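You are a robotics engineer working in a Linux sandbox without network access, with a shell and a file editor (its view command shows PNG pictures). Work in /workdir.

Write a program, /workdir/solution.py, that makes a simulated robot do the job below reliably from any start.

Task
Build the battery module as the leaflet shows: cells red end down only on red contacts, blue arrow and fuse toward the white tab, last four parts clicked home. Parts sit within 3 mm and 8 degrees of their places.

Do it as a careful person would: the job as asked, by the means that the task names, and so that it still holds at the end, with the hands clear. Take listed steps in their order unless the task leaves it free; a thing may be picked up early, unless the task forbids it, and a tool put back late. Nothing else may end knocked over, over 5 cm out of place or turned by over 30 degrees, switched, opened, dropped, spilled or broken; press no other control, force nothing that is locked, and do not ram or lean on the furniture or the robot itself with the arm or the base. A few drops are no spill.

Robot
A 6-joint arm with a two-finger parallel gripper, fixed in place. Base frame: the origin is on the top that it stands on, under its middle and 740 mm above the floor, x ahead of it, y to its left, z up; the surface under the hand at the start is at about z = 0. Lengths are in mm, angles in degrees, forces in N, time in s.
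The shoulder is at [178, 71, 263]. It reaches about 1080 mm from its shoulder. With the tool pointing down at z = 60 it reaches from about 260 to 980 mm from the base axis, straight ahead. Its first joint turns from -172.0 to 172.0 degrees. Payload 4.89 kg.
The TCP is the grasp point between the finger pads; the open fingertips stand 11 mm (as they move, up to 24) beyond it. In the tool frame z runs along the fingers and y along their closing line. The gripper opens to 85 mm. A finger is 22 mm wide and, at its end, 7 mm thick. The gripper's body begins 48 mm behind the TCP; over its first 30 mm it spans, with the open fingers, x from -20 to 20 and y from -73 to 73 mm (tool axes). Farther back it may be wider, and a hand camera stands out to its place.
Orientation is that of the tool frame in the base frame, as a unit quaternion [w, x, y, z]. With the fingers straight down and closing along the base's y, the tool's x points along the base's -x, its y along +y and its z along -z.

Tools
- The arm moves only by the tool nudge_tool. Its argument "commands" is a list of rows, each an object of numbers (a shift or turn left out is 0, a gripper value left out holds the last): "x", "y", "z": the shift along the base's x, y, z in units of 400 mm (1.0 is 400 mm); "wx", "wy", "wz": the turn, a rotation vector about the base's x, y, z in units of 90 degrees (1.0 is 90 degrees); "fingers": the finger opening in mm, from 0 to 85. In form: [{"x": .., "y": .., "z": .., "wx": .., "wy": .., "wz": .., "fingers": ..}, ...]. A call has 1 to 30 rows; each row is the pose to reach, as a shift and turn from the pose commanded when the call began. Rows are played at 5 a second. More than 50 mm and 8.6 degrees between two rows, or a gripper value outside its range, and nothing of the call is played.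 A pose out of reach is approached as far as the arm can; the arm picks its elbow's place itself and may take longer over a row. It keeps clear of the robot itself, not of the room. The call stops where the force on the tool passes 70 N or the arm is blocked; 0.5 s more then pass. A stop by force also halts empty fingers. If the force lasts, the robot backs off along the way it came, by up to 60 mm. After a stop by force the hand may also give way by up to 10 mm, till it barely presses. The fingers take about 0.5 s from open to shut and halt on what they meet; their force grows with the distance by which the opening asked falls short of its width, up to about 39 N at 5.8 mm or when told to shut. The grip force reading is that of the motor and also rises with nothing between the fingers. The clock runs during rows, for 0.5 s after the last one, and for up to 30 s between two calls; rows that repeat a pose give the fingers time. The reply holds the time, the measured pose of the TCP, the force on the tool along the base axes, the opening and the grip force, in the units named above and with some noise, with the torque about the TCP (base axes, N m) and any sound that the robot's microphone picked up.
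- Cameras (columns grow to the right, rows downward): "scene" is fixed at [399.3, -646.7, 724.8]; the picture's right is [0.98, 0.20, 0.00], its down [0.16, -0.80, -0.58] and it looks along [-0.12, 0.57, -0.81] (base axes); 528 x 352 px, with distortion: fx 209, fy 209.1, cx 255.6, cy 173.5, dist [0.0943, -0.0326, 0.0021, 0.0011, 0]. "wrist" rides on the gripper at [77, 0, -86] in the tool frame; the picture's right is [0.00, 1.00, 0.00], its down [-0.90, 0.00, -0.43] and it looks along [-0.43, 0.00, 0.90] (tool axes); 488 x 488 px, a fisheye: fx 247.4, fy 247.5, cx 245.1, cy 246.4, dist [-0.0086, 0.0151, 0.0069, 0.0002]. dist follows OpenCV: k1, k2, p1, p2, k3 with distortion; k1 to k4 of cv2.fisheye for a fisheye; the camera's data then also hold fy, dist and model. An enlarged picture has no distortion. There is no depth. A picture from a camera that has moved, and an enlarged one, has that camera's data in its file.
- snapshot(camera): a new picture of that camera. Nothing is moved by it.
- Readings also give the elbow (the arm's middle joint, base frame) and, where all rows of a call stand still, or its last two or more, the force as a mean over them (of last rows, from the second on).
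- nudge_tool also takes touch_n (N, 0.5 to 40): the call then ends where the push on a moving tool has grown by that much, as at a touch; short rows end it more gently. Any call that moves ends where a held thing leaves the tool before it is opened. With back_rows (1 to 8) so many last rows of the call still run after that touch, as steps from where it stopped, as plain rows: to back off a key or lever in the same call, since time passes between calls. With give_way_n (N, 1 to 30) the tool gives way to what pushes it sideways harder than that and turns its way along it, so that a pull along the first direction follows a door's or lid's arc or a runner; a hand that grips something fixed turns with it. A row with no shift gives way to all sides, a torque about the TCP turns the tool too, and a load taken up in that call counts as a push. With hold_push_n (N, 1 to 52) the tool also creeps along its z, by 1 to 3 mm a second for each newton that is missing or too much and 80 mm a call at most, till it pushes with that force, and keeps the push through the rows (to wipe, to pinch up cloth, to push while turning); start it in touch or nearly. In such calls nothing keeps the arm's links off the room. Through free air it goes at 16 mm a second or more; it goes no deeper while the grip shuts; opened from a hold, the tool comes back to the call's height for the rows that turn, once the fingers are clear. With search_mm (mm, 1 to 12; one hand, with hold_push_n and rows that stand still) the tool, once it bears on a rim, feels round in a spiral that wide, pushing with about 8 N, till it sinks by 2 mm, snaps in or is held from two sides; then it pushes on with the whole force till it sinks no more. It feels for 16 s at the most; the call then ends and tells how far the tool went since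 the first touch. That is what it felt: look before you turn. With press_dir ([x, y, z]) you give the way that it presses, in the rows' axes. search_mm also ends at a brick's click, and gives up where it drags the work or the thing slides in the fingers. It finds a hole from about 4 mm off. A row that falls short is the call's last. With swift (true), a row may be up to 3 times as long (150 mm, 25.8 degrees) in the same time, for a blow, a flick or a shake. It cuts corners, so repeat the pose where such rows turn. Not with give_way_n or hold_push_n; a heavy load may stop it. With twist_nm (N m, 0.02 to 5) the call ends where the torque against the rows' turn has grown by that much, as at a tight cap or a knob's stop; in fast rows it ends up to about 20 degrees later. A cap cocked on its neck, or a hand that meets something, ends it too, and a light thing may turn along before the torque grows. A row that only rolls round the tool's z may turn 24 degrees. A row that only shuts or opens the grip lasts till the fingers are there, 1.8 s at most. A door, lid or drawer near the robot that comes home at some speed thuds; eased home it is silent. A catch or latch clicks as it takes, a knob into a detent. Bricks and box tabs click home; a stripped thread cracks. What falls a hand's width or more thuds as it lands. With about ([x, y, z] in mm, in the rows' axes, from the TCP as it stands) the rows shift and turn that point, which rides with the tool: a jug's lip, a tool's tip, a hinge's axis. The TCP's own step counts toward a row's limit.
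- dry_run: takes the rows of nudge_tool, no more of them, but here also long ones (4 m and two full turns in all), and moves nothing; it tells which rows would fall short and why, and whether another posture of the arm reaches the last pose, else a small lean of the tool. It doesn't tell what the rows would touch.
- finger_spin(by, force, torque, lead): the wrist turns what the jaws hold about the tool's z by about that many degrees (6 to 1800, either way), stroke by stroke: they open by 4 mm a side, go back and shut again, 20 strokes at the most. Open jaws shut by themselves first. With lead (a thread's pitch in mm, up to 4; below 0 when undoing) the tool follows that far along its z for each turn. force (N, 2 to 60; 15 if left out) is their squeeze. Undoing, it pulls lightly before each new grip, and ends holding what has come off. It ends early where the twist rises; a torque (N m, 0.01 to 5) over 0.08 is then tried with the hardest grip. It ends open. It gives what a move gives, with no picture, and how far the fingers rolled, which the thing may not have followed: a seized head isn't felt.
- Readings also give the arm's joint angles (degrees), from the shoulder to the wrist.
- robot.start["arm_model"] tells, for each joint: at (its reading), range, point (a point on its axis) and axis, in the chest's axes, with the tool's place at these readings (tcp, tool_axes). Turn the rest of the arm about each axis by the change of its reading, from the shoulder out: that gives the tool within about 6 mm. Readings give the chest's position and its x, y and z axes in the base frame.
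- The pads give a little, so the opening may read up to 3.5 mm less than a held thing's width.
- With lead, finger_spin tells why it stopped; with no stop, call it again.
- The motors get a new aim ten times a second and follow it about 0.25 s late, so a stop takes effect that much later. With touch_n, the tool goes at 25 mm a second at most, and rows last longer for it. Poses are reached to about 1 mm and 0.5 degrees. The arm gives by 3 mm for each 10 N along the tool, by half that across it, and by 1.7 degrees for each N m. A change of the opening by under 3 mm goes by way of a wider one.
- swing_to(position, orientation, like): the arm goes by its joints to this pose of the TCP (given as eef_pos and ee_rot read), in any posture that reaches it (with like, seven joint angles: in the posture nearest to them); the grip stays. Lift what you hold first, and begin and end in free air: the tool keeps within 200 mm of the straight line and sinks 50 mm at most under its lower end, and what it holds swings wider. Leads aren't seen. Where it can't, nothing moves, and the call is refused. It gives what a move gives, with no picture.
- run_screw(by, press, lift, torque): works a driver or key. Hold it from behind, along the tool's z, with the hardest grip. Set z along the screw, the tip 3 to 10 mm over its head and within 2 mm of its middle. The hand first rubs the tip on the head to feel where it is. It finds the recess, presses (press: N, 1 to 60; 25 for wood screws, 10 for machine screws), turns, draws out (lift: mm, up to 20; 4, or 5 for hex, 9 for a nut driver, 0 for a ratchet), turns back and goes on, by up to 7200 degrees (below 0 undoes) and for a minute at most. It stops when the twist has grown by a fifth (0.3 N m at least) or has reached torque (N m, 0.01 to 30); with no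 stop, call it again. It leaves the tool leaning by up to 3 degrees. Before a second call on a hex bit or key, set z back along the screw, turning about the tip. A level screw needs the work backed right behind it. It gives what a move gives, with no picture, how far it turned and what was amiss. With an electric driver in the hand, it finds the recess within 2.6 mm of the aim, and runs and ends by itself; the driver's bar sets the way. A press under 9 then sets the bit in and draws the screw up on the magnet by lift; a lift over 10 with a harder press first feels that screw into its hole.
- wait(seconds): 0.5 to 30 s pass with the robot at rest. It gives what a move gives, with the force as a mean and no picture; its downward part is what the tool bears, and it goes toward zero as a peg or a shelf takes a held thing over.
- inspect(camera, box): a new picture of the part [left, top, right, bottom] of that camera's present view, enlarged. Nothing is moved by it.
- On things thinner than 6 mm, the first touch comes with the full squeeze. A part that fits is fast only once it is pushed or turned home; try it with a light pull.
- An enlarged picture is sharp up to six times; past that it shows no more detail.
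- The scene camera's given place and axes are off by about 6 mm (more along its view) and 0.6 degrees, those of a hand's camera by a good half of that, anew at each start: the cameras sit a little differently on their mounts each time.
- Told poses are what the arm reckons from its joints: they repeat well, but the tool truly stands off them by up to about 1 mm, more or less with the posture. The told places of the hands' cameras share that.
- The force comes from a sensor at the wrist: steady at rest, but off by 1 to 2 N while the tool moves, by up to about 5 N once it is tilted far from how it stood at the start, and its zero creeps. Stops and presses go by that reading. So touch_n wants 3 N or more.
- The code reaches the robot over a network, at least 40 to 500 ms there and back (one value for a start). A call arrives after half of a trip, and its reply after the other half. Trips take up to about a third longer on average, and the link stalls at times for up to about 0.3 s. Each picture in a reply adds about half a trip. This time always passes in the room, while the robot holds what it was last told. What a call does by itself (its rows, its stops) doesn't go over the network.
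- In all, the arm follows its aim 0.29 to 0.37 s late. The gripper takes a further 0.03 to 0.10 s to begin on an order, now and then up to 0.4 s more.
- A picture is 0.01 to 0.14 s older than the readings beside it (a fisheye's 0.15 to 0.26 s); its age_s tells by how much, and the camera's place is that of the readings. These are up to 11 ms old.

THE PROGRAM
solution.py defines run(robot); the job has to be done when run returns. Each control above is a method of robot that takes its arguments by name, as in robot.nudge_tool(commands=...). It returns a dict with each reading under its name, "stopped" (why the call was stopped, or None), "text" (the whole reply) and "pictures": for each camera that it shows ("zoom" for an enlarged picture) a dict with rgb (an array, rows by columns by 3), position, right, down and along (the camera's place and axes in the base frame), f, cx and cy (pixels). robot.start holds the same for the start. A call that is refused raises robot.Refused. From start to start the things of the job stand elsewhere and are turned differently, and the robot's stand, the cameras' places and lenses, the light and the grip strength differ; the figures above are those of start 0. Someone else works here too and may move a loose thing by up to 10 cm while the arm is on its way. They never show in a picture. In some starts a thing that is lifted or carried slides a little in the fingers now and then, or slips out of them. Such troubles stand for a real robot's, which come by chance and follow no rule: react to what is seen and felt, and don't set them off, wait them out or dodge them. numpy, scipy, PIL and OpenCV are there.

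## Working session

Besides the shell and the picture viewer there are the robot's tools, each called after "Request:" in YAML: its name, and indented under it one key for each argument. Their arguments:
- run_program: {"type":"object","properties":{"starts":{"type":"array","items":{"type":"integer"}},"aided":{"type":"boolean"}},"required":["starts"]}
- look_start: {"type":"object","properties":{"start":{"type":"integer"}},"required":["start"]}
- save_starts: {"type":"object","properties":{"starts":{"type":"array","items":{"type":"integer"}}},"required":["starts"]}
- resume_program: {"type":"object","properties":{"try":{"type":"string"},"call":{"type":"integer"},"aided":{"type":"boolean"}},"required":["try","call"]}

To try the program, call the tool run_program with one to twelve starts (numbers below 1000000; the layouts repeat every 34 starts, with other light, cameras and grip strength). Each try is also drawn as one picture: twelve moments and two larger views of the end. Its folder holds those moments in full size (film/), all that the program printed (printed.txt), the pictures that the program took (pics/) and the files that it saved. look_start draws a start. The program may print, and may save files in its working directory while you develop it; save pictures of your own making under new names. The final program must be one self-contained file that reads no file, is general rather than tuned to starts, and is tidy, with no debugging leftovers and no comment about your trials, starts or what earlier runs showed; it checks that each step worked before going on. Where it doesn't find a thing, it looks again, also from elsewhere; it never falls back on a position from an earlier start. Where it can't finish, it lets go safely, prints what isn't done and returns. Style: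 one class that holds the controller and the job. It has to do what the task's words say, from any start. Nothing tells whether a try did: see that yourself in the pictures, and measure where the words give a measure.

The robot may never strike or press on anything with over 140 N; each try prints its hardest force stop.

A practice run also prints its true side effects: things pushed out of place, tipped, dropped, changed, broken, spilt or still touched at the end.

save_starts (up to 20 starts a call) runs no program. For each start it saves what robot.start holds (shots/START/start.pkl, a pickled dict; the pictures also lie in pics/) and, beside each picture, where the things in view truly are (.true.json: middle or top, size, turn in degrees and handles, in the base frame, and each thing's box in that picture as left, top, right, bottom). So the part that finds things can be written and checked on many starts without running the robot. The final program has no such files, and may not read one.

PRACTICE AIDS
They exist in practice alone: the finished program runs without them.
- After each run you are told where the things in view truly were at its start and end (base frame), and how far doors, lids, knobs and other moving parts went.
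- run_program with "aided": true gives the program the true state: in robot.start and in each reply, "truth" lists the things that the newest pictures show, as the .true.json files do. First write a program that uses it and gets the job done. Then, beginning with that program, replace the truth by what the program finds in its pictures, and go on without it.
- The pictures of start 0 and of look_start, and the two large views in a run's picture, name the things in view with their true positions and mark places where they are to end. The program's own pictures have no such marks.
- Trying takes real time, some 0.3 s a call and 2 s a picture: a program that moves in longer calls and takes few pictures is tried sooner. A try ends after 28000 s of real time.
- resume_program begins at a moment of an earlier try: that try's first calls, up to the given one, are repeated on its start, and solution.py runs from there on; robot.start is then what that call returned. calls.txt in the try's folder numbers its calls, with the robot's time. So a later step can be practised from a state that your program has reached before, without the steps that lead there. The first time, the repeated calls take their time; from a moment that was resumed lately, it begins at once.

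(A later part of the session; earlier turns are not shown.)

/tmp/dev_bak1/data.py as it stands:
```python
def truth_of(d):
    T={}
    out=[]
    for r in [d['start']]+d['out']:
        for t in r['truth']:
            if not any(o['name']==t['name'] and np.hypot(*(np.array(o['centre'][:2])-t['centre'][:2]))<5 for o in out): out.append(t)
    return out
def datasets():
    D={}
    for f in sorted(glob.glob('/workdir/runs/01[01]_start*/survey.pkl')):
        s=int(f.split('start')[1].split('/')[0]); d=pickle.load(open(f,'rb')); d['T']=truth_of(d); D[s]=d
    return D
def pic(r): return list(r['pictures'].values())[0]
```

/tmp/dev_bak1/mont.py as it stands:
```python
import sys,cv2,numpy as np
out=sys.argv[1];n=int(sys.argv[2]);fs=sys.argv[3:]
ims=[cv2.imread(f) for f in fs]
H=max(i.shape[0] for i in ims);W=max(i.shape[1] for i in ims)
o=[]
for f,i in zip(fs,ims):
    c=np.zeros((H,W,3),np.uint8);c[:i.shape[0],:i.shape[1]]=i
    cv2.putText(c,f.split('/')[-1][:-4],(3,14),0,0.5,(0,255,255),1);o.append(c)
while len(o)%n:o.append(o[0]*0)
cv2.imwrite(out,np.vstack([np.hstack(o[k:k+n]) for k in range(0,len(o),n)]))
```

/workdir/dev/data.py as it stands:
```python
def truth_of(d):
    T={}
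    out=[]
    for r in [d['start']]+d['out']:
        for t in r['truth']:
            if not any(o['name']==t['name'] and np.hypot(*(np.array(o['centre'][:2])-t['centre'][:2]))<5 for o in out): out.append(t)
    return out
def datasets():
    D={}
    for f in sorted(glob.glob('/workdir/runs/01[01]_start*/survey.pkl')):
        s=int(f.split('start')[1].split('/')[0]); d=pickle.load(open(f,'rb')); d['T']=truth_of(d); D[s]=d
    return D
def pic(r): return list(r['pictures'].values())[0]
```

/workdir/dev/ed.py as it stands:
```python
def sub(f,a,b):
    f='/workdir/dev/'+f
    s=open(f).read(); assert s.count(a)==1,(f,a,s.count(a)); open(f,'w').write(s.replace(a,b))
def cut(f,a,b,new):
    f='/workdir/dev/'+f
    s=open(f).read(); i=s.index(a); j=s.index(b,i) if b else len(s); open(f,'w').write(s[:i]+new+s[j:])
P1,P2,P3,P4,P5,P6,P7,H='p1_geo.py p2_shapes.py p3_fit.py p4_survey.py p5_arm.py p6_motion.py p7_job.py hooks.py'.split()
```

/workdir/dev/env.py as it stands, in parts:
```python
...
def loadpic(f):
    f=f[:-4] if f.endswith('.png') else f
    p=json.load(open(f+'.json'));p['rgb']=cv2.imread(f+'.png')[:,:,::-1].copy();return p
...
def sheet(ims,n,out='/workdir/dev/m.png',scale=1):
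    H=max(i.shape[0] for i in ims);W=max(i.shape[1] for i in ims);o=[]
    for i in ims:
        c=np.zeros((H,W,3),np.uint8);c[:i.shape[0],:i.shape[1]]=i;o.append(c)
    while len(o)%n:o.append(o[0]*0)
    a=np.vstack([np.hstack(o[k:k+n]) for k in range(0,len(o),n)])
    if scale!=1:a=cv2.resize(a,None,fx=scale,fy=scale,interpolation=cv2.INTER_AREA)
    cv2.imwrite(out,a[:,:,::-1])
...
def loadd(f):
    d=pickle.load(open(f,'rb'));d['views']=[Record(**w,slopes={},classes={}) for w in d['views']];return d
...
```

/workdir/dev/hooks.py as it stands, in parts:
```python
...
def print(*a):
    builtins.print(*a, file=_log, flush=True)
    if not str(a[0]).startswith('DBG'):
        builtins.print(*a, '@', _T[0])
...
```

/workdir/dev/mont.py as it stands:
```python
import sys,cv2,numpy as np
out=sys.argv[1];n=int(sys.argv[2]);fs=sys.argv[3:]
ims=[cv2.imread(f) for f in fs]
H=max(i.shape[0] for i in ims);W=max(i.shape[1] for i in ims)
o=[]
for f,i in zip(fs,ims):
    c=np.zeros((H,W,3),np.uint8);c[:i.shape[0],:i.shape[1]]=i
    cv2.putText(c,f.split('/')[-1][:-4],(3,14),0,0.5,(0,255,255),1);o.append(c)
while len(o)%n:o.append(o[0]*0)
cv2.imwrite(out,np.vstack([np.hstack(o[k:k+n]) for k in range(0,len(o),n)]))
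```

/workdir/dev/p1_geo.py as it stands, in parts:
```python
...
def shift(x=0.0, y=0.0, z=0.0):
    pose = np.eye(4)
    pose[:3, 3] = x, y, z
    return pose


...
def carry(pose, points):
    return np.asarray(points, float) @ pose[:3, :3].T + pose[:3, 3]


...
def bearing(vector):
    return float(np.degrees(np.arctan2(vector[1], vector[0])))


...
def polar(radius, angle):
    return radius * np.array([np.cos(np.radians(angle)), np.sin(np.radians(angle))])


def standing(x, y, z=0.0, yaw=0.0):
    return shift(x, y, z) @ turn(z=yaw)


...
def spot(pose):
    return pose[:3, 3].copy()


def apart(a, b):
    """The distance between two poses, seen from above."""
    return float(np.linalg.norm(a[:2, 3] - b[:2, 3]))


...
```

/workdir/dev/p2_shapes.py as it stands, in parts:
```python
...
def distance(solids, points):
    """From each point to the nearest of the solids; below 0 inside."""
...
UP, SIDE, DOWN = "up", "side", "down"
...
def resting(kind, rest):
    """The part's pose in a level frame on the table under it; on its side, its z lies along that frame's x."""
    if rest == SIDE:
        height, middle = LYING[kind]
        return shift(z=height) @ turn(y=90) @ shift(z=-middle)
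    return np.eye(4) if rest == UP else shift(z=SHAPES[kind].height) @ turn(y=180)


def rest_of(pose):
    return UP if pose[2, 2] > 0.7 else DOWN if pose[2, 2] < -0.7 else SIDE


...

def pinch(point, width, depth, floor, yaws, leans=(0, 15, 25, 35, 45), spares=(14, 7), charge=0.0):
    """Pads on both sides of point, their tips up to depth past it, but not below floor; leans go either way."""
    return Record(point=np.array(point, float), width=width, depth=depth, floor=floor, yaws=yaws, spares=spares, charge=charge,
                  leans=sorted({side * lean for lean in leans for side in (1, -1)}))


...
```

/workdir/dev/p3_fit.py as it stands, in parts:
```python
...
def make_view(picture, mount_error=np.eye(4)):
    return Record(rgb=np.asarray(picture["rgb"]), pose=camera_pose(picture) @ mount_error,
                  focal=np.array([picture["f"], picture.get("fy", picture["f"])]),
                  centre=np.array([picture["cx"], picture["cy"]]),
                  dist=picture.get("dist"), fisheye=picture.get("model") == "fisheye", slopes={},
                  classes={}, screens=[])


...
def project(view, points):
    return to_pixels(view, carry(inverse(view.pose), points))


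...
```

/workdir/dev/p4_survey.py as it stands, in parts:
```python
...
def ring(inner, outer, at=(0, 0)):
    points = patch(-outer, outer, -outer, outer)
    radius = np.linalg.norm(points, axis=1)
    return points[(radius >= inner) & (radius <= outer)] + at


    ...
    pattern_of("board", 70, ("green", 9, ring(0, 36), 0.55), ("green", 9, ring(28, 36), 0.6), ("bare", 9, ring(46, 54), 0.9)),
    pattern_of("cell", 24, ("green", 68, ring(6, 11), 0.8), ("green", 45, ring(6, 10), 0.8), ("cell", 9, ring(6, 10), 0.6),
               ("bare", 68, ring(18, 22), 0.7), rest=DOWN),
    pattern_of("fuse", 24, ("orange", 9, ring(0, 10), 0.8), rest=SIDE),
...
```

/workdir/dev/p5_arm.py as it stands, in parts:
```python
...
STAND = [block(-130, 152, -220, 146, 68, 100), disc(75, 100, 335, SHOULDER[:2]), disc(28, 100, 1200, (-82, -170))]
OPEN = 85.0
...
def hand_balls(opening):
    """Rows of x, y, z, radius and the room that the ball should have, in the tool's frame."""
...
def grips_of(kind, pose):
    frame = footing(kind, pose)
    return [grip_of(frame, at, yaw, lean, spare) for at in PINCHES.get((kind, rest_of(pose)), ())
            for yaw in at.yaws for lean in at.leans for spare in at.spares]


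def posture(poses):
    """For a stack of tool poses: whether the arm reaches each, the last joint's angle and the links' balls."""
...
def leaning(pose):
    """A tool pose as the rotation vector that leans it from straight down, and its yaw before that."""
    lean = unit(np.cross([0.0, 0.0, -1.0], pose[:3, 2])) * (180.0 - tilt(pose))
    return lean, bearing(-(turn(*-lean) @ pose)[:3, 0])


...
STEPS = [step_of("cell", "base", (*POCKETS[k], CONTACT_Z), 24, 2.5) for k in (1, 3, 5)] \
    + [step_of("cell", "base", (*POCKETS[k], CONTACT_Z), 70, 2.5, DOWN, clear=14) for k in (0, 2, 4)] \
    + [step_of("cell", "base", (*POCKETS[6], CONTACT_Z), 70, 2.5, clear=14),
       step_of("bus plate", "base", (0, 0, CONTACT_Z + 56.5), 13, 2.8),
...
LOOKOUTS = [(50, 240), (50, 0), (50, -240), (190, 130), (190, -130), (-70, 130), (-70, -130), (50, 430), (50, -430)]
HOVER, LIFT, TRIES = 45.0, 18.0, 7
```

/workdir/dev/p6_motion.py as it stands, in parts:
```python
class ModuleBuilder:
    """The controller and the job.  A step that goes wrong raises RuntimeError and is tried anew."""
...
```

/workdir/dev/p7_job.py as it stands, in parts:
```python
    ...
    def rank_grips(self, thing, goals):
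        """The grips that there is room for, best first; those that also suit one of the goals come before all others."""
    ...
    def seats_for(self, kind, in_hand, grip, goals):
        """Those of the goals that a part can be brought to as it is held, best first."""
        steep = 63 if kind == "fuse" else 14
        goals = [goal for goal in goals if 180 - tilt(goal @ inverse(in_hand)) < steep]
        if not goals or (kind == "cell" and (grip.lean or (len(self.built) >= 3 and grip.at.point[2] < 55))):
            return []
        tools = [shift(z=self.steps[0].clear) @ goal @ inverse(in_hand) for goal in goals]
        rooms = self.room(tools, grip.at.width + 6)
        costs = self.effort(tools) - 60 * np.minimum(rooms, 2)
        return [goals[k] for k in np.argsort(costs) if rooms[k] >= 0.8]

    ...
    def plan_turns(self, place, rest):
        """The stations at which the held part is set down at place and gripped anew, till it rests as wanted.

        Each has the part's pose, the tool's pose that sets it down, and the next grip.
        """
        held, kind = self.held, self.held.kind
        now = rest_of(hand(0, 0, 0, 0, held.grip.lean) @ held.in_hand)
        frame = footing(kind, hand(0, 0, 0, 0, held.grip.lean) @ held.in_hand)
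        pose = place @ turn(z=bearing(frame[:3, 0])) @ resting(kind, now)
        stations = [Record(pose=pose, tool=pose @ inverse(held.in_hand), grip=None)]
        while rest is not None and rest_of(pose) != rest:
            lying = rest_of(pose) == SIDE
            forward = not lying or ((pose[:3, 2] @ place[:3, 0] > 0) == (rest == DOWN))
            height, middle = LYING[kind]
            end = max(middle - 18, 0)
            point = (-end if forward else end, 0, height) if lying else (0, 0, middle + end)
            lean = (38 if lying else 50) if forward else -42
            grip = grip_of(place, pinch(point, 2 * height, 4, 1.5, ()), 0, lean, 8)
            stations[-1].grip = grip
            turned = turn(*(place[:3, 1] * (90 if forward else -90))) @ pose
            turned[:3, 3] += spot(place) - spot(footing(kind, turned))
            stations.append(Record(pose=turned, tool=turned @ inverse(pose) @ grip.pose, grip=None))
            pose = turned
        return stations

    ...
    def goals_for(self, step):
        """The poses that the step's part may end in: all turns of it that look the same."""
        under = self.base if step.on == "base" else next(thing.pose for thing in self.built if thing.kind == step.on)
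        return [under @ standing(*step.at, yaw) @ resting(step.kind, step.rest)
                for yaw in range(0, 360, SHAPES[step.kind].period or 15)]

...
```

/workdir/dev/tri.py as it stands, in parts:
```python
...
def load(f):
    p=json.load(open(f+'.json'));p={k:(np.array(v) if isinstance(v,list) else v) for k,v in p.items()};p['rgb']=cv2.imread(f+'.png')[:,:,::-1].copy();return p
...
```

```bash
cd /workdir; cat > dev/t_drops.py <<'EOF'
import re,glob,sys,numpy as np
for d in sorted(glob.glob(sys.argv[1])):
    L=open(d+'/log.txt').read().split('\n')
    base=[l for l in L if 'DBG cal' in l][0].split('[')[1].split(']')[0]
    for i,l in enumerate(L):
        if 'left the fingers' in l:
            r=[m for m in L[max(i-2,0):i+2] if 'DBG reply' in m]
            print(d[-3:], 'base',base[:14],'at', r[0].split('[')[1].split(']')[0] if r else '?', end=' -> ')
            for m in L[i+1:i+14]:
                if 'Trouble' in m: print(m[13:40],end='; ')
                if 'locate' in m: print(re.sub(r'\[0\.\d+(, 0\.\d+)?\]','',m.split('locate')[1])[:90],end=''); break
            print()
EOF
python3 dev/t_drops.py 'runs/016*'; cat dev/t_det.py | head -50
```

```text
103 base  274.7 -502.6  at  267.3 -477.5  119.  -> cell does not sit in its pl;  cell 0.92 [ 281.  -746.7   32.4] tilt 0.0  | true-est [1.  0.7 0.6] tilt 0 yaw 31.0
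105 base  600.9 -261.8  at 691.3 -82.4  95.3 ->  cell 0.91 [ 871.1 -258.4   38.4] tilt 0.0  | true-est [-1.1  1.4  0.6] tilt 0 yaw 146.0
105 base  600.9 -261.8  at  714.3 -127.8  172.3 ->  cell 0.87 [765.   74.1  13. ] tilt 90.0  | true-est [-1.   0.9  0. ] tilt 90 yaw -165.0
107 base  499.2 -310.2  at  577.7 -149.    87.2 ->  cell 0.88 [ 575.4 -117.3   13. ] tilt 90.0  | true-est [0.6 0.3 0. ] tilt 90 yaw -140.0
108 base  550.  -260.3  at  573.  -247.5  130.3 -> cell does not sit in its pl;  cell 0.90 [ 616.6 -233.7   38.4] tilt 0.0  | true-est [-0.6  0.7  2.6] tilt 0 yaw -108.0
108 base  550.  -260.3  at  740.8 -311.3   90.1 ->  cell 0.83 [ 743.8 -302.2   13. ] tilt 90.0  | true-est [ 0.2 -0.8  0. ] tilt 90 yaw 138.0
108 base  550.  -260.3  at 650.  -40.8  90.5 ->  cell 0.88 [662.8 -13.6  13. ] tilt 90.0  | true-est [-0.8  0.6  0. ] tilt 90 yaw 113.0
108 base  550.  -260.3  at  730.3 -320.1   94.6 ->  cell 0.90 [ 888.1 -144.8   38.4] tilt 0.0  | true-est [-0.1  0.8  0.6] tilt 0 yaw -158.0
108 base  550.  -260.3  at  616.5 -140.2  245.7 ->  cell 0.89 [ 588.9 -100.2   13. ] tilt 90.0  | true-est [0.1 0.2 0. ] tilt 90 yaw 112.0
108 base  550.  -260.3  at 678.2  15.9  91.  ->  cell 0.84 [697.9  27.6  13. ] tilt 90.0  | true-est [0.1 0.4 0. ] tilt 90 yaw -43.0
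113 base  549.7 -209.1  at  669.7 -269.4  109.3 ->  cell 0.87 [ 991.1 -322.1   13. ] tilt 90.0  | true-est [-0.1 -1.9  0. ] tilt 90 yaw -8.0
116 base  399.  -311.4  at  410.5 -323.8  231.8 -> cell does not sit in its pl;  cell 0.87 [ 700.8 -248.6   38.4] tilt 0.0  | true-est [1.2 1.6 0.6] tilt 0 yaw -148.0
116 base  399.  -311.4  at  399.4 -284.7  175.5 ->  cell 0.87 [ 450.3 -177.6   13. ] tilt 90.0  | true-est [0.7 0.6 0. ] tilt 90 yaw -179.0
118 base  600.8 -290.2  at  569.5 -468.1   94.5 ->  cell 0.93 [ 580.3 -475.2   32.4] tilt 0.0  | true-est [-0.3  0.2  0.6] tilt 0 yaw -9.0
118 base  600.8 -290.2  at  510.  -410.3  108.5 ->  cell 0.89 [ 530.  -454.8   13. ] tilt 90.0  | true-est [-1.  -0.2  0. ] tilt 90 yaw -174.
119 base  549.4 -260.6  at  667.5 -166.4  155.9 ->  cell 0.90 [ 842.2 -228.7   38.4] tilt 0.0  | true-est [0.8 0.7 0.6] tilt 0 yaw 147.0
119 base  549.4 -260.6  at  685.3 -110.4   91.1 ->  cell 0.89 [ 864.6 -171.5   38.4] tilt 0.0  | true-est [1.4 0.5 0.6] tilt 0 yaw -144.0
119 base  549.4 -260.6  at  612.7 -229.   168.4 -> cell does not sit in its pl;  cell 0.96 [776.9 -33.3  13. ] tilt 90.0  | true-est [0.1 0.3 0. ] tilt 90 yaw 128.0
119 base  549.4 -260.6  at  460.1 -408.1  108.9 ->  cell 0.86 [ 466.5 -373.4   13. ] tilt 90.0  | true-est [0.5 1.4 0. ] tilt 90 yaw -10.0
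119 base  549.4 -260.6  at  322.9 -398.9   89.4 ->  cell 0.90 [ 305.8 -416.8   13. ] tilt 90.0  | true-est [1.2 0.8 0. ] tilt 90 yaw -43.0
119 base  549.4 -260.6  at  551.3 -221.8  269.9 ->  fuse 0.92 [ 645.6 -178.7    4.5] tilt 90.0  | true-est [0.4 0.7 0.5] tilt 90 yaw 91.0
124 base  571.6 -274.4  at 527.8 -55.1  88.4 ->  cell 0.97 [525.7 -86.7  13. ] tilt 90.0  | true-est [ 1.3 -0.3  0. ] tilt 90 yaw 0.0
exec(open('/workdir/dev/env.py').read()); exec(open('/workdir/dev/data.py').read())
D=datasets()
def tool_of(r):
    w,x,y,z=r['ee_rot'];T=shift(*r['eef_pos']);T[:3,:3]=Rotation.from_quat([x,y,z,w]).as_matrix();return T
def hand_screen(v,d):
    st=d['start'];M=inverse(tool_of(st))@camera_pose(st['pictures']['wrist'])
    return (v.pose@inverse(M),finger_solids(85))
NAMES={'bus plate':'bus plate','spacer sleeve':'sleeve','guard board':'board','retainer cap':'cap','orange fuse':'fuse','module case':'case','module lid':'lid','green battery cell':'cell','cell rack':'rack','board rest':'rest','fuse block':'fuse block'}
WANT={k:1 for k in NAMES.values()};WANT['cell']=7;WANT['leaflet']=1
def one(s):
    d=D[s]
    v=make_view(pic(d['out'][0]));v.screens=[hand_screen(v,d)]
    t0=time.time()
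    f=matches(make_chart([v],standing(*spot(v.pose)[:2]),(450,450)),BASE_PATTERN,2,0.1)
    t1=time.time()
    B,E,sup=calibrate([make_view(pic(r)) for r in d['out'][-4:]],f[0][1])
    t2=time.time()
    b=d['base'];BT=standing(*b['centre'][:2],0,b['yaw']-90)@shift(-3.5)
    line=f"{s} base {[round(x[0],2) for x in f]} off {apart(f[0][1],BT):.1f} {wrap(bearing(f[0][1][:3,0])-bearing(BT[:3,0])):.0f} cal {sup:.2f} {apart(B,BT):.1f} {wrap(bearing(B[:3,0])-bearing(BT[:3,0])):.1f}"
    views=[make_view(pic(r),E) for r in d['out'][1:4]]
    for v,r in zip(views,d['out'][1:4]): v.screens=[hand_screen(make_view(pic(r)),d)]
    ch=make_chart(views,B,(400,620))
    hide(ch,np.eye(4),STAND);hide(ch,B,SHAPES['fixture'].solids[1:])
    t3=time.time()
    things=find_things(ch,WANT)
    t4=time.time()
    left=[t for t in d['T'] if t['name'] in NAMES]
    for th in things:
        if th.kind=='leaflet': line+=f' leaflet {th.score:.2f}';continue
        c=carry(th.pose,[0,0,SHAPES[th.kind].height/2])
        e=[np.linalg.norm(c[:2]-t['centre'][:2]) if NAMES[t['name']]==th.kind else 999 for t in left]
        if e and min(e)<15:
            left.pop(int(np.argmin(e)))
            if th.score<0.85 or min(e)>8 and th.kind!='fuse': line+=f' | {th.kind} {th.score:.2f} e{min(e):.0f}'
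        else: line+=f' | FALSE {th.kind} {th.score:.2f} {c.round()}'
    for t in left: line+=f" | MISSED {t['name']} {t['centre']}"
    for p in PATTERNS:
        if p.kind in('lid','sleeve','bus plate','cap','fuse','cell'):
            f=matches(ch,p,1,0.5)
            if f: line+=f' | 2nd {p.kind} {f[0][0]:.2f} {carry(inverse(B),spot(f[0][1]))[:2].round()}'
    return line+f' t {t1-t0:.1f} {t2-t1:.1f} {t3-t2:.1f} {t4-t3:.1f}'
if __name__=='__main__':
    for s in D: print(one(s))
```

```bash
cd /workdir; ls runs/016_start105/pics | tail -30 | tr '\n' ' '; grep -v creep runs/016_start105/log.txt | sed -n '30,48p' | cut -c1-200; tail -12 runs/016_start105/log.txt | cut -c1-200; cat dev/resume.py dev/ed.py
```

```text
568_wrist.json 568_wrist.png 571_wrist.json 571_wrist.png 574_wrist.json 574_wrist.png 577_wrist.json 577_wrist.png 580_wrist.json 580_wrist.png 583_wrist.json 583_wrist.png 587_wrist.json 587_wrist.png 590_wrist.json 590_wrist.png 593_wrist.json 593_wrist.png 597_wrist.json 597_wrist.png 600_wrist.json 600_wrist.png 603_wrist.json 603_wrist.png 606_wrist.json 606_wrist.png 609_wrist.json 609_wrist.png 612_wrist.json 612_wrist.png DBG grip cell lean 15 room 1.52 suits False open 40
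DBG 14 t133 locate cell 0.89 [ 712.3 -361.9   14. ] tilt 90.6 [0.76] | true-est [-0.3  1.9 -1. ] tilt 90 yaw -100.0
DBG squeeze gap 25.6 F [-0.5  0.6  0.8] off [ 0.4 -0.2  0.4]
DBG 15 t146 in hand cell 0.93 [691.9 -82.7  57.5] tilt 89.8 [-0.5 -1.4  1.2] [-0.  -0.3 -0.2] | true-est [-0.9  1.7 -0.5] tilt 90 yaw -90.0
DBG squeeze gap 25.9 F [-0.7  0.3 -0.6] off [0.5 0.4 0.1]
DBG 16 t160 in hand cell 0.79 [690.6 -83.3  53.4] tilt 178.9 [-2.9 -0.7  3.2] [ 0.  -1.1  0. ] | true-est [0.4 1.3 2.6] tilt 180 yaw -37.0
DBG 17 t173 locate cell 0.93 [691.8 -82.8  32.4] tilt 180.0 [0.93, 0.75] 
DBG grip cell lean 0 room 3.0 suits True open 40
DBG 18 t175 locate cell 0.93 [691.7 -82.9  32.4] tilt 180.0 [0.93, 0.71] 
DBG squeeze gap 25.9 F [-0.2  0.   0.5] off [ 0.  -0.3  0.2]
Trouble: the cell has left the fingers.
DBG reply 184.2 [691.3 -82.4  95.3] [ 0.1  0.3 -0.1] 0.0 ['stopped in row 1: the held thing left the tool; the commanded pose is now the measured one']
DBG stock [] missing {'cell': 1}
DBG stock [] missing {'cell': 1}
DBG stock [] missing {'cell': 1}
DBG stock [] missing {'cell': 1}
DBG STEP 3 cell t 229.0
DBG 19 t238 locate cell 0.91 [ 871.1 -258.4   38.4] tilt 0.0 [0.73, 0.91] | true-est [-1.1  1.4  0.6] tilt 0 yaw 146.0
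DBG grip cell lean 0 room 3.0 suits False open 40
DBG stock [('rack', 844, -232, 0.83)] missing {'cell': 1}
DBG stock [('case', 811, -367, 0.84), ('rack', 844, -232, 0.84)] missing {'cell': 1}
DBG stock [] missing {'cell': 1}
DBG STEP 6 cell t 849.5
Trouble: no cell is to be seen.
DBG stock [] missing {'cell': 1}
DBG stock [('rack', 844, -229, 0.82)] missing {'cell': 1}
DBG stock [('rack', 841, -232, 0.82)] missing {'cell': 1}
DBG stock [('rack', 844, -232, 0.84)] missing {'cell': 1}
DBG STEP 6 cell t 893.7
Trouble: no cell is to be seen.
Given up, as too many tries have failed.  Not done: cell, bus plate, sleeve, board, cap, fuse, case, lid.

def restored(robot, folder, step):
    robot.start = {**robot.start, 'pictures': robot.snapshot(camera='wrist')['pictures']}
    self = ModuleBuilder(robot)
    aim = self.aim
    vars(self).update(pickle.load(open(f'/workdir/runs/{folder}/state{step:02d}.pkl', 'rb')))
    self.aim, self.steps = aim, list(STEPS[step:])
    self.set_up = self.survey
    return self
def sub(f,a,b):
    f='/workdir/dev/'+f
    s=open(f).read(); assert s.count(a)==1,(f,a,s.count(a)); open(f,'w').write(s.replace(a,b))
def cut(f,a,b,new):
    f='/workdir/dev/'+f
    s=open(f).read(); i=s.index(a); j=s.index(b,i) if b else len(s); open(f,'w').write(s[:i]+new+s[j:])
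P1,P2,P3,P4,P5,P6,P7,H='p1_geo.py p2_shapes.py p3_fit.py p4_survey.py p5_arm.py p6_motion.py p7_job.py hooks.py'.split()
```

```bash
cd /workdir; cat > /tmp/a.py <<'EOF'
exec(open('/workdir/dev/env.py').read())
ims=[]
for run,p in (('016_start105',(691.3,-82.4,40)),('016_start108',(730.3,-320.1,40))):
    fs=sorted(glob.glob(f'/workdir/runs/{run}/pics/*_wrist.png'))
    fs=fs[-8:] if '105' in run else fs[-8:]
    for f in fs:
        v=make_view(loadpic(f)); u=project(v,np.array(p,float)).round().astype(int)
        a=np.pad(v.rgb,((60,60),(60,60),(0,0)))[max(u[1]+30,0):u[1]+90,max(u[0]+30,0):u[0]+90]
        ims.append(cv2.resize(a,(240,240),interpolation=cv2.INTER_CUBIC) if a.size else np.zeros((240,240,3),np.uint8))
sheet(ims,8)
EOF
python3 /tmp/a.py
```

```text
(no output)
```

View /workdir/dev/m.png

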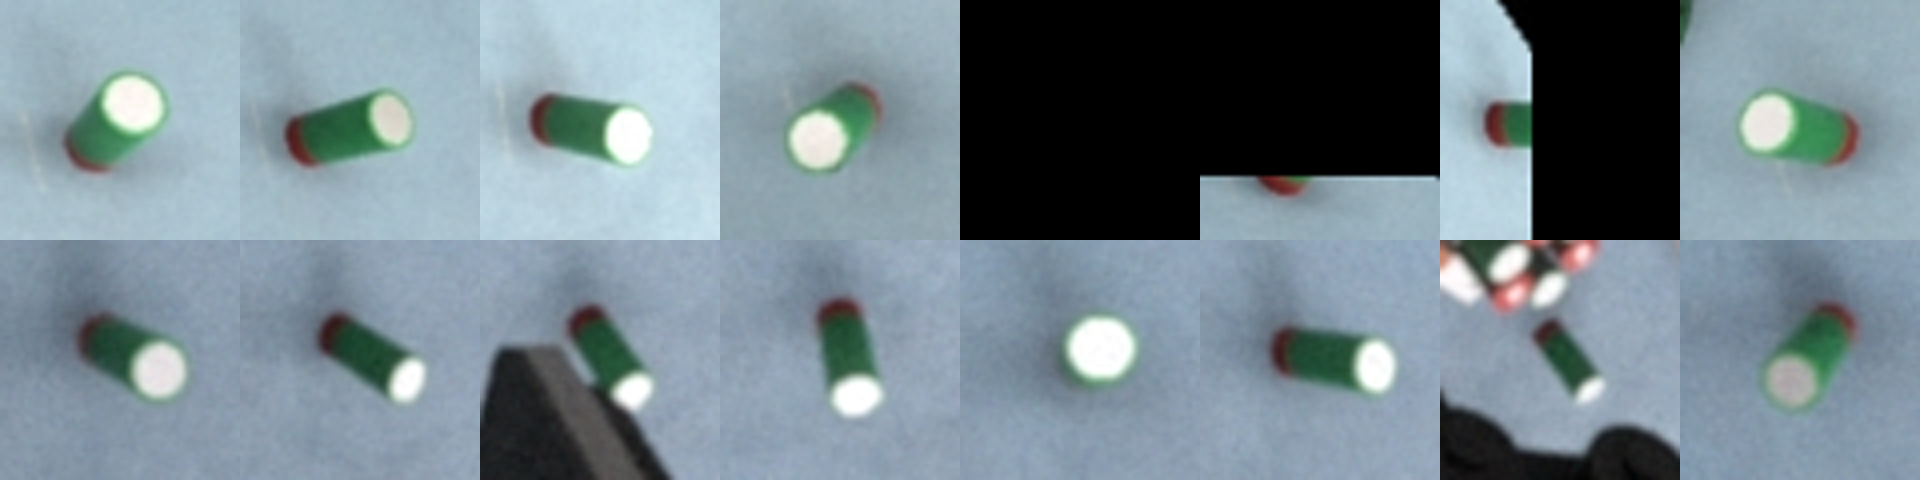

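```bash
cd /workdir; cp -r dev /tmp/dev_016; cat > /tmp/e.py <<'EOF'
exec(open('/workdir/dev/ed.py').read())
cut(P2,'def pinch(',None,'''def pinch(point, width, depth, floor, yaws, leans=(0, 15, 25, 35, 45), spares=(14, 7), charge=0.0, builds=True):
    """Pads on both sides of point, their tips up to depth past it, but not below floor; leans go either way.

    charge is added to the cost of its grips.  Without builds, it only serves to get the part out into the open.
    """
    return Record(point=np.array(point, float), width=width, depth=depth, floor=floor, yaws=yaws, spares=spares,
                  charge=charge, builds=builds, leans=sorted({side * lean for lean in leans for side in (1, -1)}))


def makeshift(*arguments, **options):
    return pinch(*arguments, **options, charge=1.5, builds=False)


ALL_ROUND, ACROSS, ENDWISE = range(0, 360, 15), (0, 180), (90, 270)
PINCHES = {
    ("cell", UP): [pinch((0, 0, 50), 26, 10, 0, ALL_ROUND), pinch((0, 0, 59), 26, 6, 0, ALL_ROUND, [0], charge=1)],
    ("cell", SIDE): [pinch((x, 0, 13), 26, 8, 1.5, ACROSS, charge=abs(x) / 50) for x in (0, -14, 14)]
    + [makeshift((x, 0, 13), 26, 5, 1.5, ACROSS) for x in (-28, 28)]
    + [makeshift((0, y, 13), 65, 6, 1.5, ENDWISE) for y in (0, -6, 6)],
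    ("bus plate", UP): [pinch((0, 0, 40), 8, 14, 14, ENDWISE), pinch((0, 0, 40), 14, 14, 14, ACROSS, charge=0.5)],
    ("sleeve", UP): [pinch((0, 0, 16), 32, 10, 1.5, ALL_ROUND)],
    ("sleeve", SIDE): [pinch((0, 0, 16), 32, 8, 1.5, ACROSS), makeshift((0, 0, 16), 26, 8, 1.5, ENDWISE)],
    ("board", UP): [pinch((25, 0, 12), 14, 5.5, 5, ENDWISE, spares=(9,)), pinch((25, 0, 12), 33.4, 5.5, 5, ACROSS, charge=1),
                    makeshift((-25.2, 0, 14), 13, 6, 5, ENDWISE), makeshift((-25.2, 0, 14), 26.4, 6, 5, ACROSS)],
    ("cap", UP): [pinch((0, 0, 13), 25, 5, 1.5, ALL_ROUND)],
    ("cap", SIDE): [pinch((0, 0, 12.5), 25, 8, 1.5, ACROSS), makeshift((0, 0, 12.5), 18, 8, 1.5, ENDWISE)],
    ("fuse", SIDE): [pinch((0, 0, 4.5), 29, 4, 1.2, ACROSS, (0, 15, 30, 38, 45))]
    + [makeshift((x, 0, 4.5), 29, 3, 1.2, ACROSS, (0, 15)) for x in (-12, 11, 15)]
    + [makeshift((-6.1, y, 4.5), 32.8, 3, 1.2, ENDWISE, (0, 15, 25, 35)) for y in (-9, 9)],
    ("case", UP): [pinch((*polar(41.5, a), 124), 3, 10, 0, (a + 90, a - 90), spares=(14,)) for a in ALL_ROUND],
    ("lid", UP): [pinch((0, 0, 10), 5.6, 4, 5, ENDWISE)]
    + [makeshift((*polar(40, a), 10), 6.5, 4, 5, (a + 90, a - 90), spares=(10,)) for a in ALL_ROUND if a % 180 in range(45, 136)],
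}
PINCHES.update({(kind, DOWN): PINCHES[kind, UP] for kind in ("cell", "sleeve", "cap")})
''')
sub(P5,'70, 2.5, DOWN, clear=14)','70, 2.5, DOWN, clear=18)')
sub(P5,'70, 2.5, clear=14)','70, 2.5, clear=18)')
sub(P5,'45.0, 18.0, 7','45.0, 18.0, 12')
sub(P7,'if not goals or (kind ==','if not goals or not grip.at.builds or (kind ==')
sub(P7,'while rest is not None and rest_of(pose) != rest:','while rest not in (None, rest_of(pose)) and abs(held.in_hand[1, 2]) < 0.5:')
sub(P4,'''("green", 68, ring(6, 11), 0.8), ("green", 45, ring(6, 10), 0.8), ("cell", 9, ring(6, 10), 0.6),
               ("bare", 68, ring(18, 22), 0.7), rest=DOWN),''','''("pale", 68, ring(0, 8), 0.7), ("green", 24, ring(0, 10), 0.3), ("cell", 9, ring(0, 10), 0.3),
               ("bare", 68, ring(18, 22), 0.7), rest=DOWN),''')
EOF
python3 /tmp/e.py; cat > dev/sim.py <<'EOF'
exec(open('/workdir/dev/env.py').read())
exec(''.join(l for f in ('p6_motion','p7_job') for l in open(f'/workdir/dev/{f}.py') if not l.rstrip().endswith('#DBG')))
class Fake:
    Refused=ValueError
    start=pickle.load(open('/workdir/shots/0/start.pkl','rb'))
    def dry_run(self,commands): return {'text':''}
def state(run,step):
    s=ModuleBuilder(Fake()); vars(s).update(pickle.load(open(f'/workdir/runs/{run}/state{step:02d}.pkl','rb'))); s.steps=list(STEPS[step:]); s.opening=OPEN
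    return s
def show(gs,n=5):
    for g in gs[:n]: print('   pt',g.at.point,'w',g.at.width,'lean',g.lean,'open',g.opening,'room %.2f'%g.room,'suits',g.suits,'cost %.2f'%g.cost)
EOF
cat > /tmp/a.py <<'EOF'
exec(open('/workdir/dev/sim.py').read())
for run,step,d in (('016_start116',11,71),('016_start118',11,71),('016_start123',11,68),('016_start124',13,75),('016_start113',6,69),('016_start113',6,43)):
    s=state(run,step); k=s.steps[0].kind
    th=[t for t in s.things if t.kind==k][0]
    f=glob.glob(f'/workdir/runs/{run}/d{d:03d}.pkl')
    if f: th.pose=loadd(f[0])['pose']
    else:
        th.pose={('016_start116',71):standing(53.6,-242.6,0,158-90-90+180)@resting('fuse',SIDE),('016_start118',71):standing(835,-255,0,-156-90)@resting('fuse',SIDE),('016_start123',68):standing(225.2,-278.3,0,3-90)@resting('fuse',SIDE),
         ('016_start124',75):standing(974,-422,0,61-90),('016_start113',69):standing(991,-322,0,-8+90)@resting('cell',SIDE),('016_start113',43):standing(729,-30)}[run,d]
    t=time.time();g=s.rank_grips(th,s.goals_for(s.steps[0]));print(run,k,len(g),round(time.time()-t,1),th.pose[:3,2],[ (o.kind,spot(o.pose),round(bearing(o.pose[:3,0]))) for o in s.things if o is not th and apart(o.pose,th.pose)<100]);show(g)
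EOF
python3 /tmp/a.py; grep 'locate fuse' runs/016_start132/log.txt | head -2; ls runs/016_start132/*.pkl | tail -22 | head -5
```

```text
016_start116 fuse 0 0.1 [-0.93  0.37  0.  ] [('fuse block', array([ 143.96, -296.92,    0.  ]), -180)]
016_start118 fuse 44 0.1 [-0.41  0.91  0.  ] [('fuse block', array([ 874.01, -259.22,    0.  ]), -15), ('rest', array([ 751.12, -243.31,    0.  ]), 0)]
   pt [-6.1  9.   4.5] w 32.8 lean 0 open 46.8 room 3.00 suits False cost 4.93
   pt [-6.1  9.   4.5] w 32.8 lean 0 open 46.8 room 3.00 suits False cost 5.04
   pt [-6.1  9.   4.5] w 32.8 lean 0 open 39.8 room 2.20 suits False cost 5.51
   pt [-6.1  9.   4.5] w 32.8 lean 0 open 39.8 room 2.20 suits False cost 5.62
   pt [-6.1  9.   4.5] w 32.8 lean -15 open 46.8 room 3.00 suits False cost 5.66
016_start123 fuse 33 0.1 [ 0.05 -1.    0.  ] [('fuse block', array([ 266.66, -269.82,    0.  ]), -165)]
   pt [-6.1 -9.   4.5] w 32.8 lean 0 open 46.8 room 2.51 suits False cost 4.79
   pt [-6.1 -9.   4.5] w 32.8 lean 0 open 39.8 room 2.51 suits False cost 5.37
   pt [-6.1 -9.   4.5] w 32.8 lean -15 open 46.8 room 3.00 suits False cost 5.60
   pt [-6.1 -9.   4.5] w 32.8 lean 0 open 46.8 room 2.51 suits False cost 5.69
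   pt [-6.1  9.   4.5] w 32.8 lean 0 open 46.8 room 0.89 suits False cost 5.93
016_start124 lid 50 0.1 [0. 0. 1.] []
   pt [-28.28  28.28  10.  ] w 6.5 lean 25 open 16.5 room 3.00 suits False cost 6.30
   pt [-28.28 -28.28  10.  ] w 6.5 lean -25 open 16.5 room 3.00 suits False cost 6.37
   pt [-20.    34.64  10.  ] w 6.5 lean 25 open 16.5 room 3.00 suits False cost 6.39
   pt [ 10.35 -38.64  10.  ] w 6.5 lean 25 open 16.5 room 3.00 suits False cost 6.45
   pt [-10.35  38.64  10.  ] w 6.5 lean 25 open 16.5 room 3.00 suits False cost 6.47
016_start113 cell 16 0.1 [0.14 0.99 0.  ] []
   pt [ 0.  6. 13.] w 65 lean 15 open 79 room 2.06 suits False cost 5.67
   pt [ 0.  6. 13.] w 65 lean 15 open 72 room 2.06 suits False cost 6.25
   pt [ 0.  6. 13.] w 65 lean -15 open 79 room 2.06 suits False cost 6.98
   pt [ 0.  6. 13.] w 65 lean -15 open 72 room 2.06 suits False cost 7.56
   pt [ 0.  6. 13.] w 65 lean 25 open 79 room 0.53 suits False cost 9.58
016_start113 cell 454 0.5 [0. 0. 1.] []
   pt [ 0.  0. 59.] w 26 lean 0 open 40 room 3.00 suits True cost -0.93
   pt [ 0.  0. 59.] w 26 lean 0 open 40 room 3.00 suits True cost -0.93
   pt [ 0.  0. 59.] w 26 lean 0 open 40 room 3.00 suits True cost -0.86
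   pt [ 0.  0. 59.] w 26 lean 0 open 40 room 3.00 suits True cost -0.85
   pt [ 0.  0. 59.] w 26 lean 0 open 40 room 3.00 suits True cost -0.78
DBG 65 t599 locate fuse 0.95 [ 262.4 -402.5    4.5] tilt 90.0 [0.95] | true-est [-0.4  0.5  0.5] tilt 90 yaw -31.0
DBG 66 t606 locate fuse 0.85 [ 262.3 -402.5    4.5] tilt 90.0 [0.85] | true-est [-0.3  0.5  0.5] tilt 90 yaw -31.0
runs/016_start132/d070.pkl
runs/016_start132/d071.pkl
runs/016_start132/d073.pkl
runs/016_start132/d074.pkl
runs/016_start132/d075.pkl
```

```bash
cd /workdir; cat > /tmp/a.py <<'EOF'
exec(open('/workdir/dev/sim.py').read())
s=state('016_start116',11); th=[t for t in s.things if t.kind=='fuse'][0]
th.pose=standing(53.6,-242.6,0,68)@resting('fuse',SIDE)
g=s.rank_grips(th,s.goals_for(s.steps[0]));print(len(g));show(g)
def why(pose,opening):
    ok,roll,links,radii=posture(pose[None]); b=hand_balls(opening); c=np.vstack([carry(pose,b[:,:3]),links[0]]); r=np.append(b[:,3],radii)
    d=distance(STAND,c)-r; k=d.argmin(); return ok[0],round(roll[0]),k,(b[k] if k<len(b) else 'link'),round(d[k],1)
for g in grips_of('fuse',th.pose):
    if g.opening-g.at.width<8 and g.at.point[0] in (0,-6.1): print(g.at.point,g.lean,round(leaning(g.pose)[1]),why(g.pose,g.opening), why(g.pose@shift(z=-HOVER),g.opening)[::4])
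EOF
python3 /tmp/a.py; ls runs/016_start116/pics | tail -12 | tr '\n' ' '
```

```text
0
[0.  0.  4.5] -45 68 (np.False_, 158, np.int64(39), 'link', np.float64(-48.9)) (np.False_, np.float64(-64.0))
[0.  0.  4.5] -38 68 (np.False_, 147, np.int64(45), 'link', np.float64(-68.7)) (np.False_, np.float64(-52.3))
[0.  0.  4.5] -30 68 (np.False_, 135, np.int64(44), 'link', np.float64(-59.2)) (np.False_, np.float64(-37.8))
[0.  0.  4.5] -15 68 (np.False_, 161, np.int64(39), 'link', np.float64(-107.4)) (np.False_, np.float64(-111.0))
[0.  0.  4.5] 0 68 (np.False_, 167, np.int64(40), 'link', np.float64(-32.4)) (np.False_, np.float64(-28.6))
[0.  0.  4.5] 15 68 (np.False_, 171, np.int64(39), 'link', np.float64(-31.7)) (np.False_, np.float64(-39.0))
[0.  0.  4.5] 30 68 (np.False_, 173, np.int64(44), 'link', np.float64(-36.2)) (np.False_, np.float64(-34.2))
[0.  0.  4.5] 38 68 (np.False_, 174, np.int64(42), 'link', np.float64(-33.5)) (np.False_, np.float64(-29.5))
[0.  0.  4.5] 45 68 (np.False_, 175, np.int64(40), 'link', np.float64(-42.0)) (np.False_, np.float64(-29.5))
[0.  0.  4.5] -45 -112 (np.True_, -5, np.int64(40), 'link', np.float64(-42.0)) (np.True_, np.float64(-29.5))
[0.  0.  4.5] -38 -112 (np.True_, -6, np.int64(42), 'link', np.float64(-33.5)) (np.True_, np.float64(-29.5))
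[0.  0.  4.5] -30 -112 (np.True_, -7, np.int64(44), 'link', np.float64(-36.2)) (np.True_, np.float64(-34.2))
[0.  0.  4.5] -15 -112 (np.True_, -9, np.int64(39), 'link', np.float64(-31.7)) (np.True_, np.float64(-39.0))
[0.  0.  4.5] 0 -112 (np.False_, -13, np.int64(40), 'link', np.float64(-32.4)) (np.False_, np.float64(-28.6))
[0.  0.  4.5] 15 -112 (np.False_, -19, np.int64(39), 'link', np.float64(-107.4)) (np.False_, np.float64(-111.0))
[0.  0.  4.5] 30 -112 (np.False_, -45, np.int64(44), 'link', np.float64(-59.2)) (np.False_, np.float64(-37.8))
[0.  0.  4.5] 38 -112 (np.False_, -33, np.int64(45), 'link', np.float64(-68.7)) (np.False_, np.float64(-52.3))
[0.  0.  4.5] 45 -112 (np.False_, -22, np.int64(39), 'link', np.float64(-48.9)) (np.False_, np.float64(-64.0))
[-6.1 -9.   4.5] -35 158 (np.False_, 38, np.int64(35), 'link', np.float64(-52.9)) (np.False_, np.float64(-54.9))
[-6.1 -9.   4.5] -25 158 (np.False_, 48, np.int64(39), 'link', np.float64(-35.1)) (np.False_, np.float64(-39.9))
[-6.1 -9.   4.5] -15 158 (np.False_, 61, np.int64(39), 'link', np.float64(-37.3)) (np.False_, np.float64(-38.3))
[-6.1 -9.   4.5] 0 158 (np.False_, 80, np.int64(26), array([  0.  , -47.95, -64.  ,  16.  ,   8.  ]), np.float64(-27.2)) (np.False_, np.float64(-17.9))
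[-6.1 -9.   4.5] 15 158 (np.False_, 97, np.int64(26), array([  0.  , -47.95, -64.  ,  16.  ,   8.  ]), np.float64(-20.4)) (np.False_, np.float64(-8.7))
[-6.1 -9.   4.5] 25 158 (np.True_, 107, np.int64(26), array([  0.  , -47.95, -64.  ,  16.  ,   8.  ]), np.float64(-15.9)) (np.True_, np.float64(-3.9))
[-6.1 -9.   4.5] 35 158 (np.True_, 117, np.int64(26), array([  0.  , -47.95, -64.  ,  16.  ,   8.  ]), np.float64(-12.0)) (np.True_, np.float64(0.2))
[-6.1 -9.   4.5] -35 -22 (np.True_, -63, np.int64(12), array([  0.  ,  47.95, -64.  ,  16.  ,   8.  ]), np.float64(-12.0)) (np.True_, np.float64(0.2))
[-6.1 -9.   4.5] -25 -22 (np.True_, -73, np.int64(12), array([  0.  ,  47.95, -64.  ,  16.  ,   8.  ]), np.float64(-15.9)) (np.True_, np.float64(-3.9))
[-6.1 -9.   4.5] -15 -22 (np.False_, -83, np.int64(12), array([  0.  ,  47.95, -64.  ,  16.  ,   8.  ]), np.float64(-20.4)) (np.False_, np.float64(-8.7))
[-6.1 -9.   4.5] 0 -22 (np.False_, -100, np.int64(12), array([  0.  ,  47.95, -64.  ,  16.  ,   8.  ]), np.float64(-27.2)) (np.False_, np.float64(-17.9))
[-6.1 -9.   4.5] 15 -22 (np.False_, -119, np.int64(39), 'link', np.float64(-37.3)) (np.False_, np.float64(-38.3))
[-6.1 -9.   4.5] 25 -22 (np.False_, -132, np.int64(32), array([ 84.,   0., -98.,  23.,  12.]), np.float64(-35.3)) (np.False_, np.float64(-39.9))
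[-6.1 -9.   4.5] 35 -22 (np.False_, -142, np.int64(35), 'link', np.float64(-52.9)) (np.False_, np.float64(-54.9))
[-6.1  9.   4.5] -35 158 (np.False_, 34, np.int64(35), 'link', np.float64(-57.2)) (np.False_, np.float64(-66.9))
[-6.1  9.   4.5] -25 158 (np.False_, 44, np.int64(35), 'link', np.float64(-39.0)) (np.False_, np.float64(-52.8))
[-6.1  9.   4.5] -15 158 (np.False_, 56, np.int64(39), 'link', np.float64(-38.6)) (np.False_, np.float64(-38.5))
[-6.1  9.   4.5] 0 158 (np.False_, 75, np.int64(40), 'link', np.float64(-32.2)) (np.False_, np.float64(-25.2))
[-6.1  9.   4.5] 15 158 (np.False_, 93, np.int64(26), array([  0.  , -47.95, -64.  ,  16.  ,   8.  ]), np.float64(-27.2)) (np.False_, np.float64(-15.4))
[-6.1  9.   4.5] 25 158 (np.False_, 103, np.int64(26), array([  0.  , -47.95, -64.  ,  16.  ,   8.  ]), np.float64(-22.6)) (np.True_, np.float64(-10.6))
[-6.1  9.   4.5] 35 158 (np.True_, 113, np.int64(26), array([  0.  , -47.95, -64.  ,  16.  ,   8.  ]), np.float64(-18.8)) (np.True_, np.float64(-6.5))
[-6.1  9.   4.5] -35 -22 (np.True_, -67, np.int64(12), array([  0.  ,  47.95, -64.  ,  16.  ,   8.  ]), np.float64(-18.8)) (np.True_, np.float64(-6.5))
[-6.1  9.   4.5] -25 -22 (np.False_, -77, np.int64(12), array([  0.  ,  47.95, -64.  ,  16.  ,   8.  ]), np.float64(-22.6)) (np.True_, np.float64(-10.6))
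[-6.1  9.   4.5] -15 -22 (np.False_, -87, np.int64(12), array([  0.  ,  47.95, -64.  ,  16.  ,   8.  ]), np.float64(-27.2)) (np.False_, np.float64(-15.4))
[-6.1  9.   4.5] 0 -22 (np.False_, -105, np.int64(40), 'link', np.float64(-32.2)) (np.False_, np.float64(-25.2))
[-6.1  9.   4.5] 15 -22 (np.False_, -124, np.int64(39), 'link', np.float64(-38.6)) (np.False_, np.float64(-38.5))
[-6.1  9.   4.5] 25 -22 (np.False_, -136, np.int64(35), 'link', np.float64(-39.0)) (np.False_, np.float64(-52.8))
[-6.1  9.   4.5] 35 -22 (np.False_, -146, np.int64(35), 'link', np.float64(-57.2)) (np.False_, np.float64(-66.9))
587_zoom.json 587_zoom.png 592_wrist.json 592_wrist.png 595_wrist.json 595_wrist.png 598_wrist.json 598_wrist.png 601_wrist.json 601_wrist.png 602_zoom.json 602_zoom.png 
```

```bash
cd /workdir; python3 - <<'EOF'
import json,numpy as np
for s in range(34):
    t=json.load(open(f'shots/{s}/pics/000_scene.true.json'))['things']
    w=json.load(open(f'shots/{s}/pics/000_wrist.true.json'))['things']
    al={(x['name'],tuple(x['centre'])):x for x in t+w}.values()
    out=[]
    for x in al:
        c=np.array(x['centre']); r=np.hypot(c[0]-60,c[1])
        dx=max(-130-c[0],c[0]-152,0); dy=max(-220-c[1],c[1]-146,0)
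        if (r<330 or r>900 or np.hypot(dx,dy)<110) : out.append((x['name'].split()[-1],int(c[0]),int(c[1]),int(r),int(x['yaw']),x['tilt']))
    print(s,len(al),out)
EOF
grep -n 'fuse' runs/016_start116/log.txt | head -5; python3 dev/mont.py dev/m.png 3 shots/14/pics/000_scene.png runs/016_start116/pics/595_wrist.png runs/016_start116/pics/601_wrist.png
```

```text
0 16 [('plate', 288, -94, 246, -65, 0), ('cap', 120, -272, 278, 162, 0), ('fuse', 273, -219, 305, 128, 90)]
1 16 [('sleeve', -12, -263, 272, 44, 0), ('fuse', 215, -289, 327, 10, 90)]
2 14 []
3 14 [('cell', 1012, -262, 987, 37, 0)]
4 16 [('plate', 309, -182, 308, -49, 0)]
5 16 [('cell', 910, -297, 900, -98, 90), ('fuse', 279, -128, 253, 50, 90)]
6 16 [('sleeve', 313, -156, 297, 84, 0)]
7 16 [('cell', 929, -268, 909, 94, 90)]
8 16 [('cell', 219, -277, 319, -175, 0), ('board', 205, -927, 938, -36, 0), ('lid', 435, -850, 929, -112, 0)]
9 16 [('sleeve', 227, -82, 186, -34, 0), ('cap', 228, -148, 223, 120, 0), ('fuse', 312, -151, 293, 0, 90)]
10 16 [('plate', 341, -145, 316, 159, 0)]
11 16 [('fuse', 315, -131, 286, 102, 90), ('lid', 180, -168, 206, -8, 0)]
12 16 []
13 16 [('plate', 357, -93, 311, 178, 0), ('fuse', 239, -271, 324, 94, 90)]
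14 16 [('plate', 351, -137, 321, 28, 0), ('sleeve', 234, -246, 301, 37, 0), ('fuse', 55, -241, 241, 158, 90)]
15 16 [('cell', 846, -451, 906, -177, 0), ('board', 374, -96, 328, 0, 0)]
16 16 [('board', 973, -286, 956, -93, 0)]
17 16 [('cell', 969, -346, 972, 103, 0), ('board', 354, -55, 299, 110, 0), ('lid', 182, -315, 337, 129, 0)]
18 14 [('plate', 283, -233, 322, -170, 0), ('sleeve', 53, -294, 294, -69, 0)]
19 16 [('cell', 924, -397, 950, -172, 0), ('fuse', 295, -168, 288, -75, 90)]
20 16 [('plate', 354, -69, 301, 121, 0), ('cap', 136, -257, 268, 94, 0)]
21 16 [('fuse', 225, -278, 323, 3, 90)]
22 16 [('cell', 334, -117, 297, 7, 0), ('lid', 975, -423, 1008, 61, 0), ('rack', 355, -98, 310, -48, 0)]
23 16 [('cell', 936, -215, 901, -133, 0), ('fuse', 164, -229, 251, 133, 90), ('case', 912, -378, 932, 124, 0)]
24 16 [('cell', 971, -388, 990, 112, 0), ('board', 379, -67, 325, 153, 0), ('fuse', 189, -209, 245, -4, 90), ('lid', 164, -324, 340, 139, 0)]
25 14 [('board', 348, -103, 305, 88, 0), ('fuse', 294, -182, 296, 40, 90)]
26 16 [('cap', 229, -158, 231, 32, 0), ('fuse', 242, -220, 285, 143, 90)]
27 15 [('plate', 258, -217, 293, -177, 0), ('sleeve', 288, -77, 240, 161, 0), ('cap', 157, -161, 187, 163, 0), ('fuse', 171, -219, 245, -106, 90)]
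28 15 [('cell', 339, -28, 280, -32, 0), ('cell', 362, -74, 310, -9, 0), ('lid', 1025, -274, 1003, -33, 0)]
29 16 [('cell', 916, -403, 946, -107, 0), ('plate', 301, -217, 324, -5, 0), ('fuse', 75, -290, 290, -65, 90)]
30 16 [('cell', 994, -278, 974, 10, 0), ('cap', 303, -167, 294, 17, 0), ('case', 961, -404, 987, -60, 0)]
31 16 [('cap', 307, -73, 257, -70, 0), ('fuse', 305, -161, 293, 57, 90)]
32 14 [('cell', 1006, -257, 980, -38, 0), ('lid', 224, -158, 227, -75, 0)]
33 16 [('sleeve', 361, -106, 319, -159, 0), ('cap', 272, -221, 306, -123, 0), ('fuse', 101, -264, 267, -67, 90)]
164:DBG STEP 11 fuse t 650.5
165:DBG 68 t656 locate fuse 0.92 [  53.6 -242.5    4.5] tilt 90.0 [0.92] | true-est [1.4 1.5 0.5] tilt 90 yaw 158.0
169:DBG STEP 11 fuse t 666.1
170:DBG 69 t674 locate fuse 0.76 [  53.7 -243.2    4.5] tilt 90.0 [0.76] | true-est [1.3 2.2 0.5] tilt 90 yaw 158.0
174:DBG STEP 11 fuse t 687.2
```

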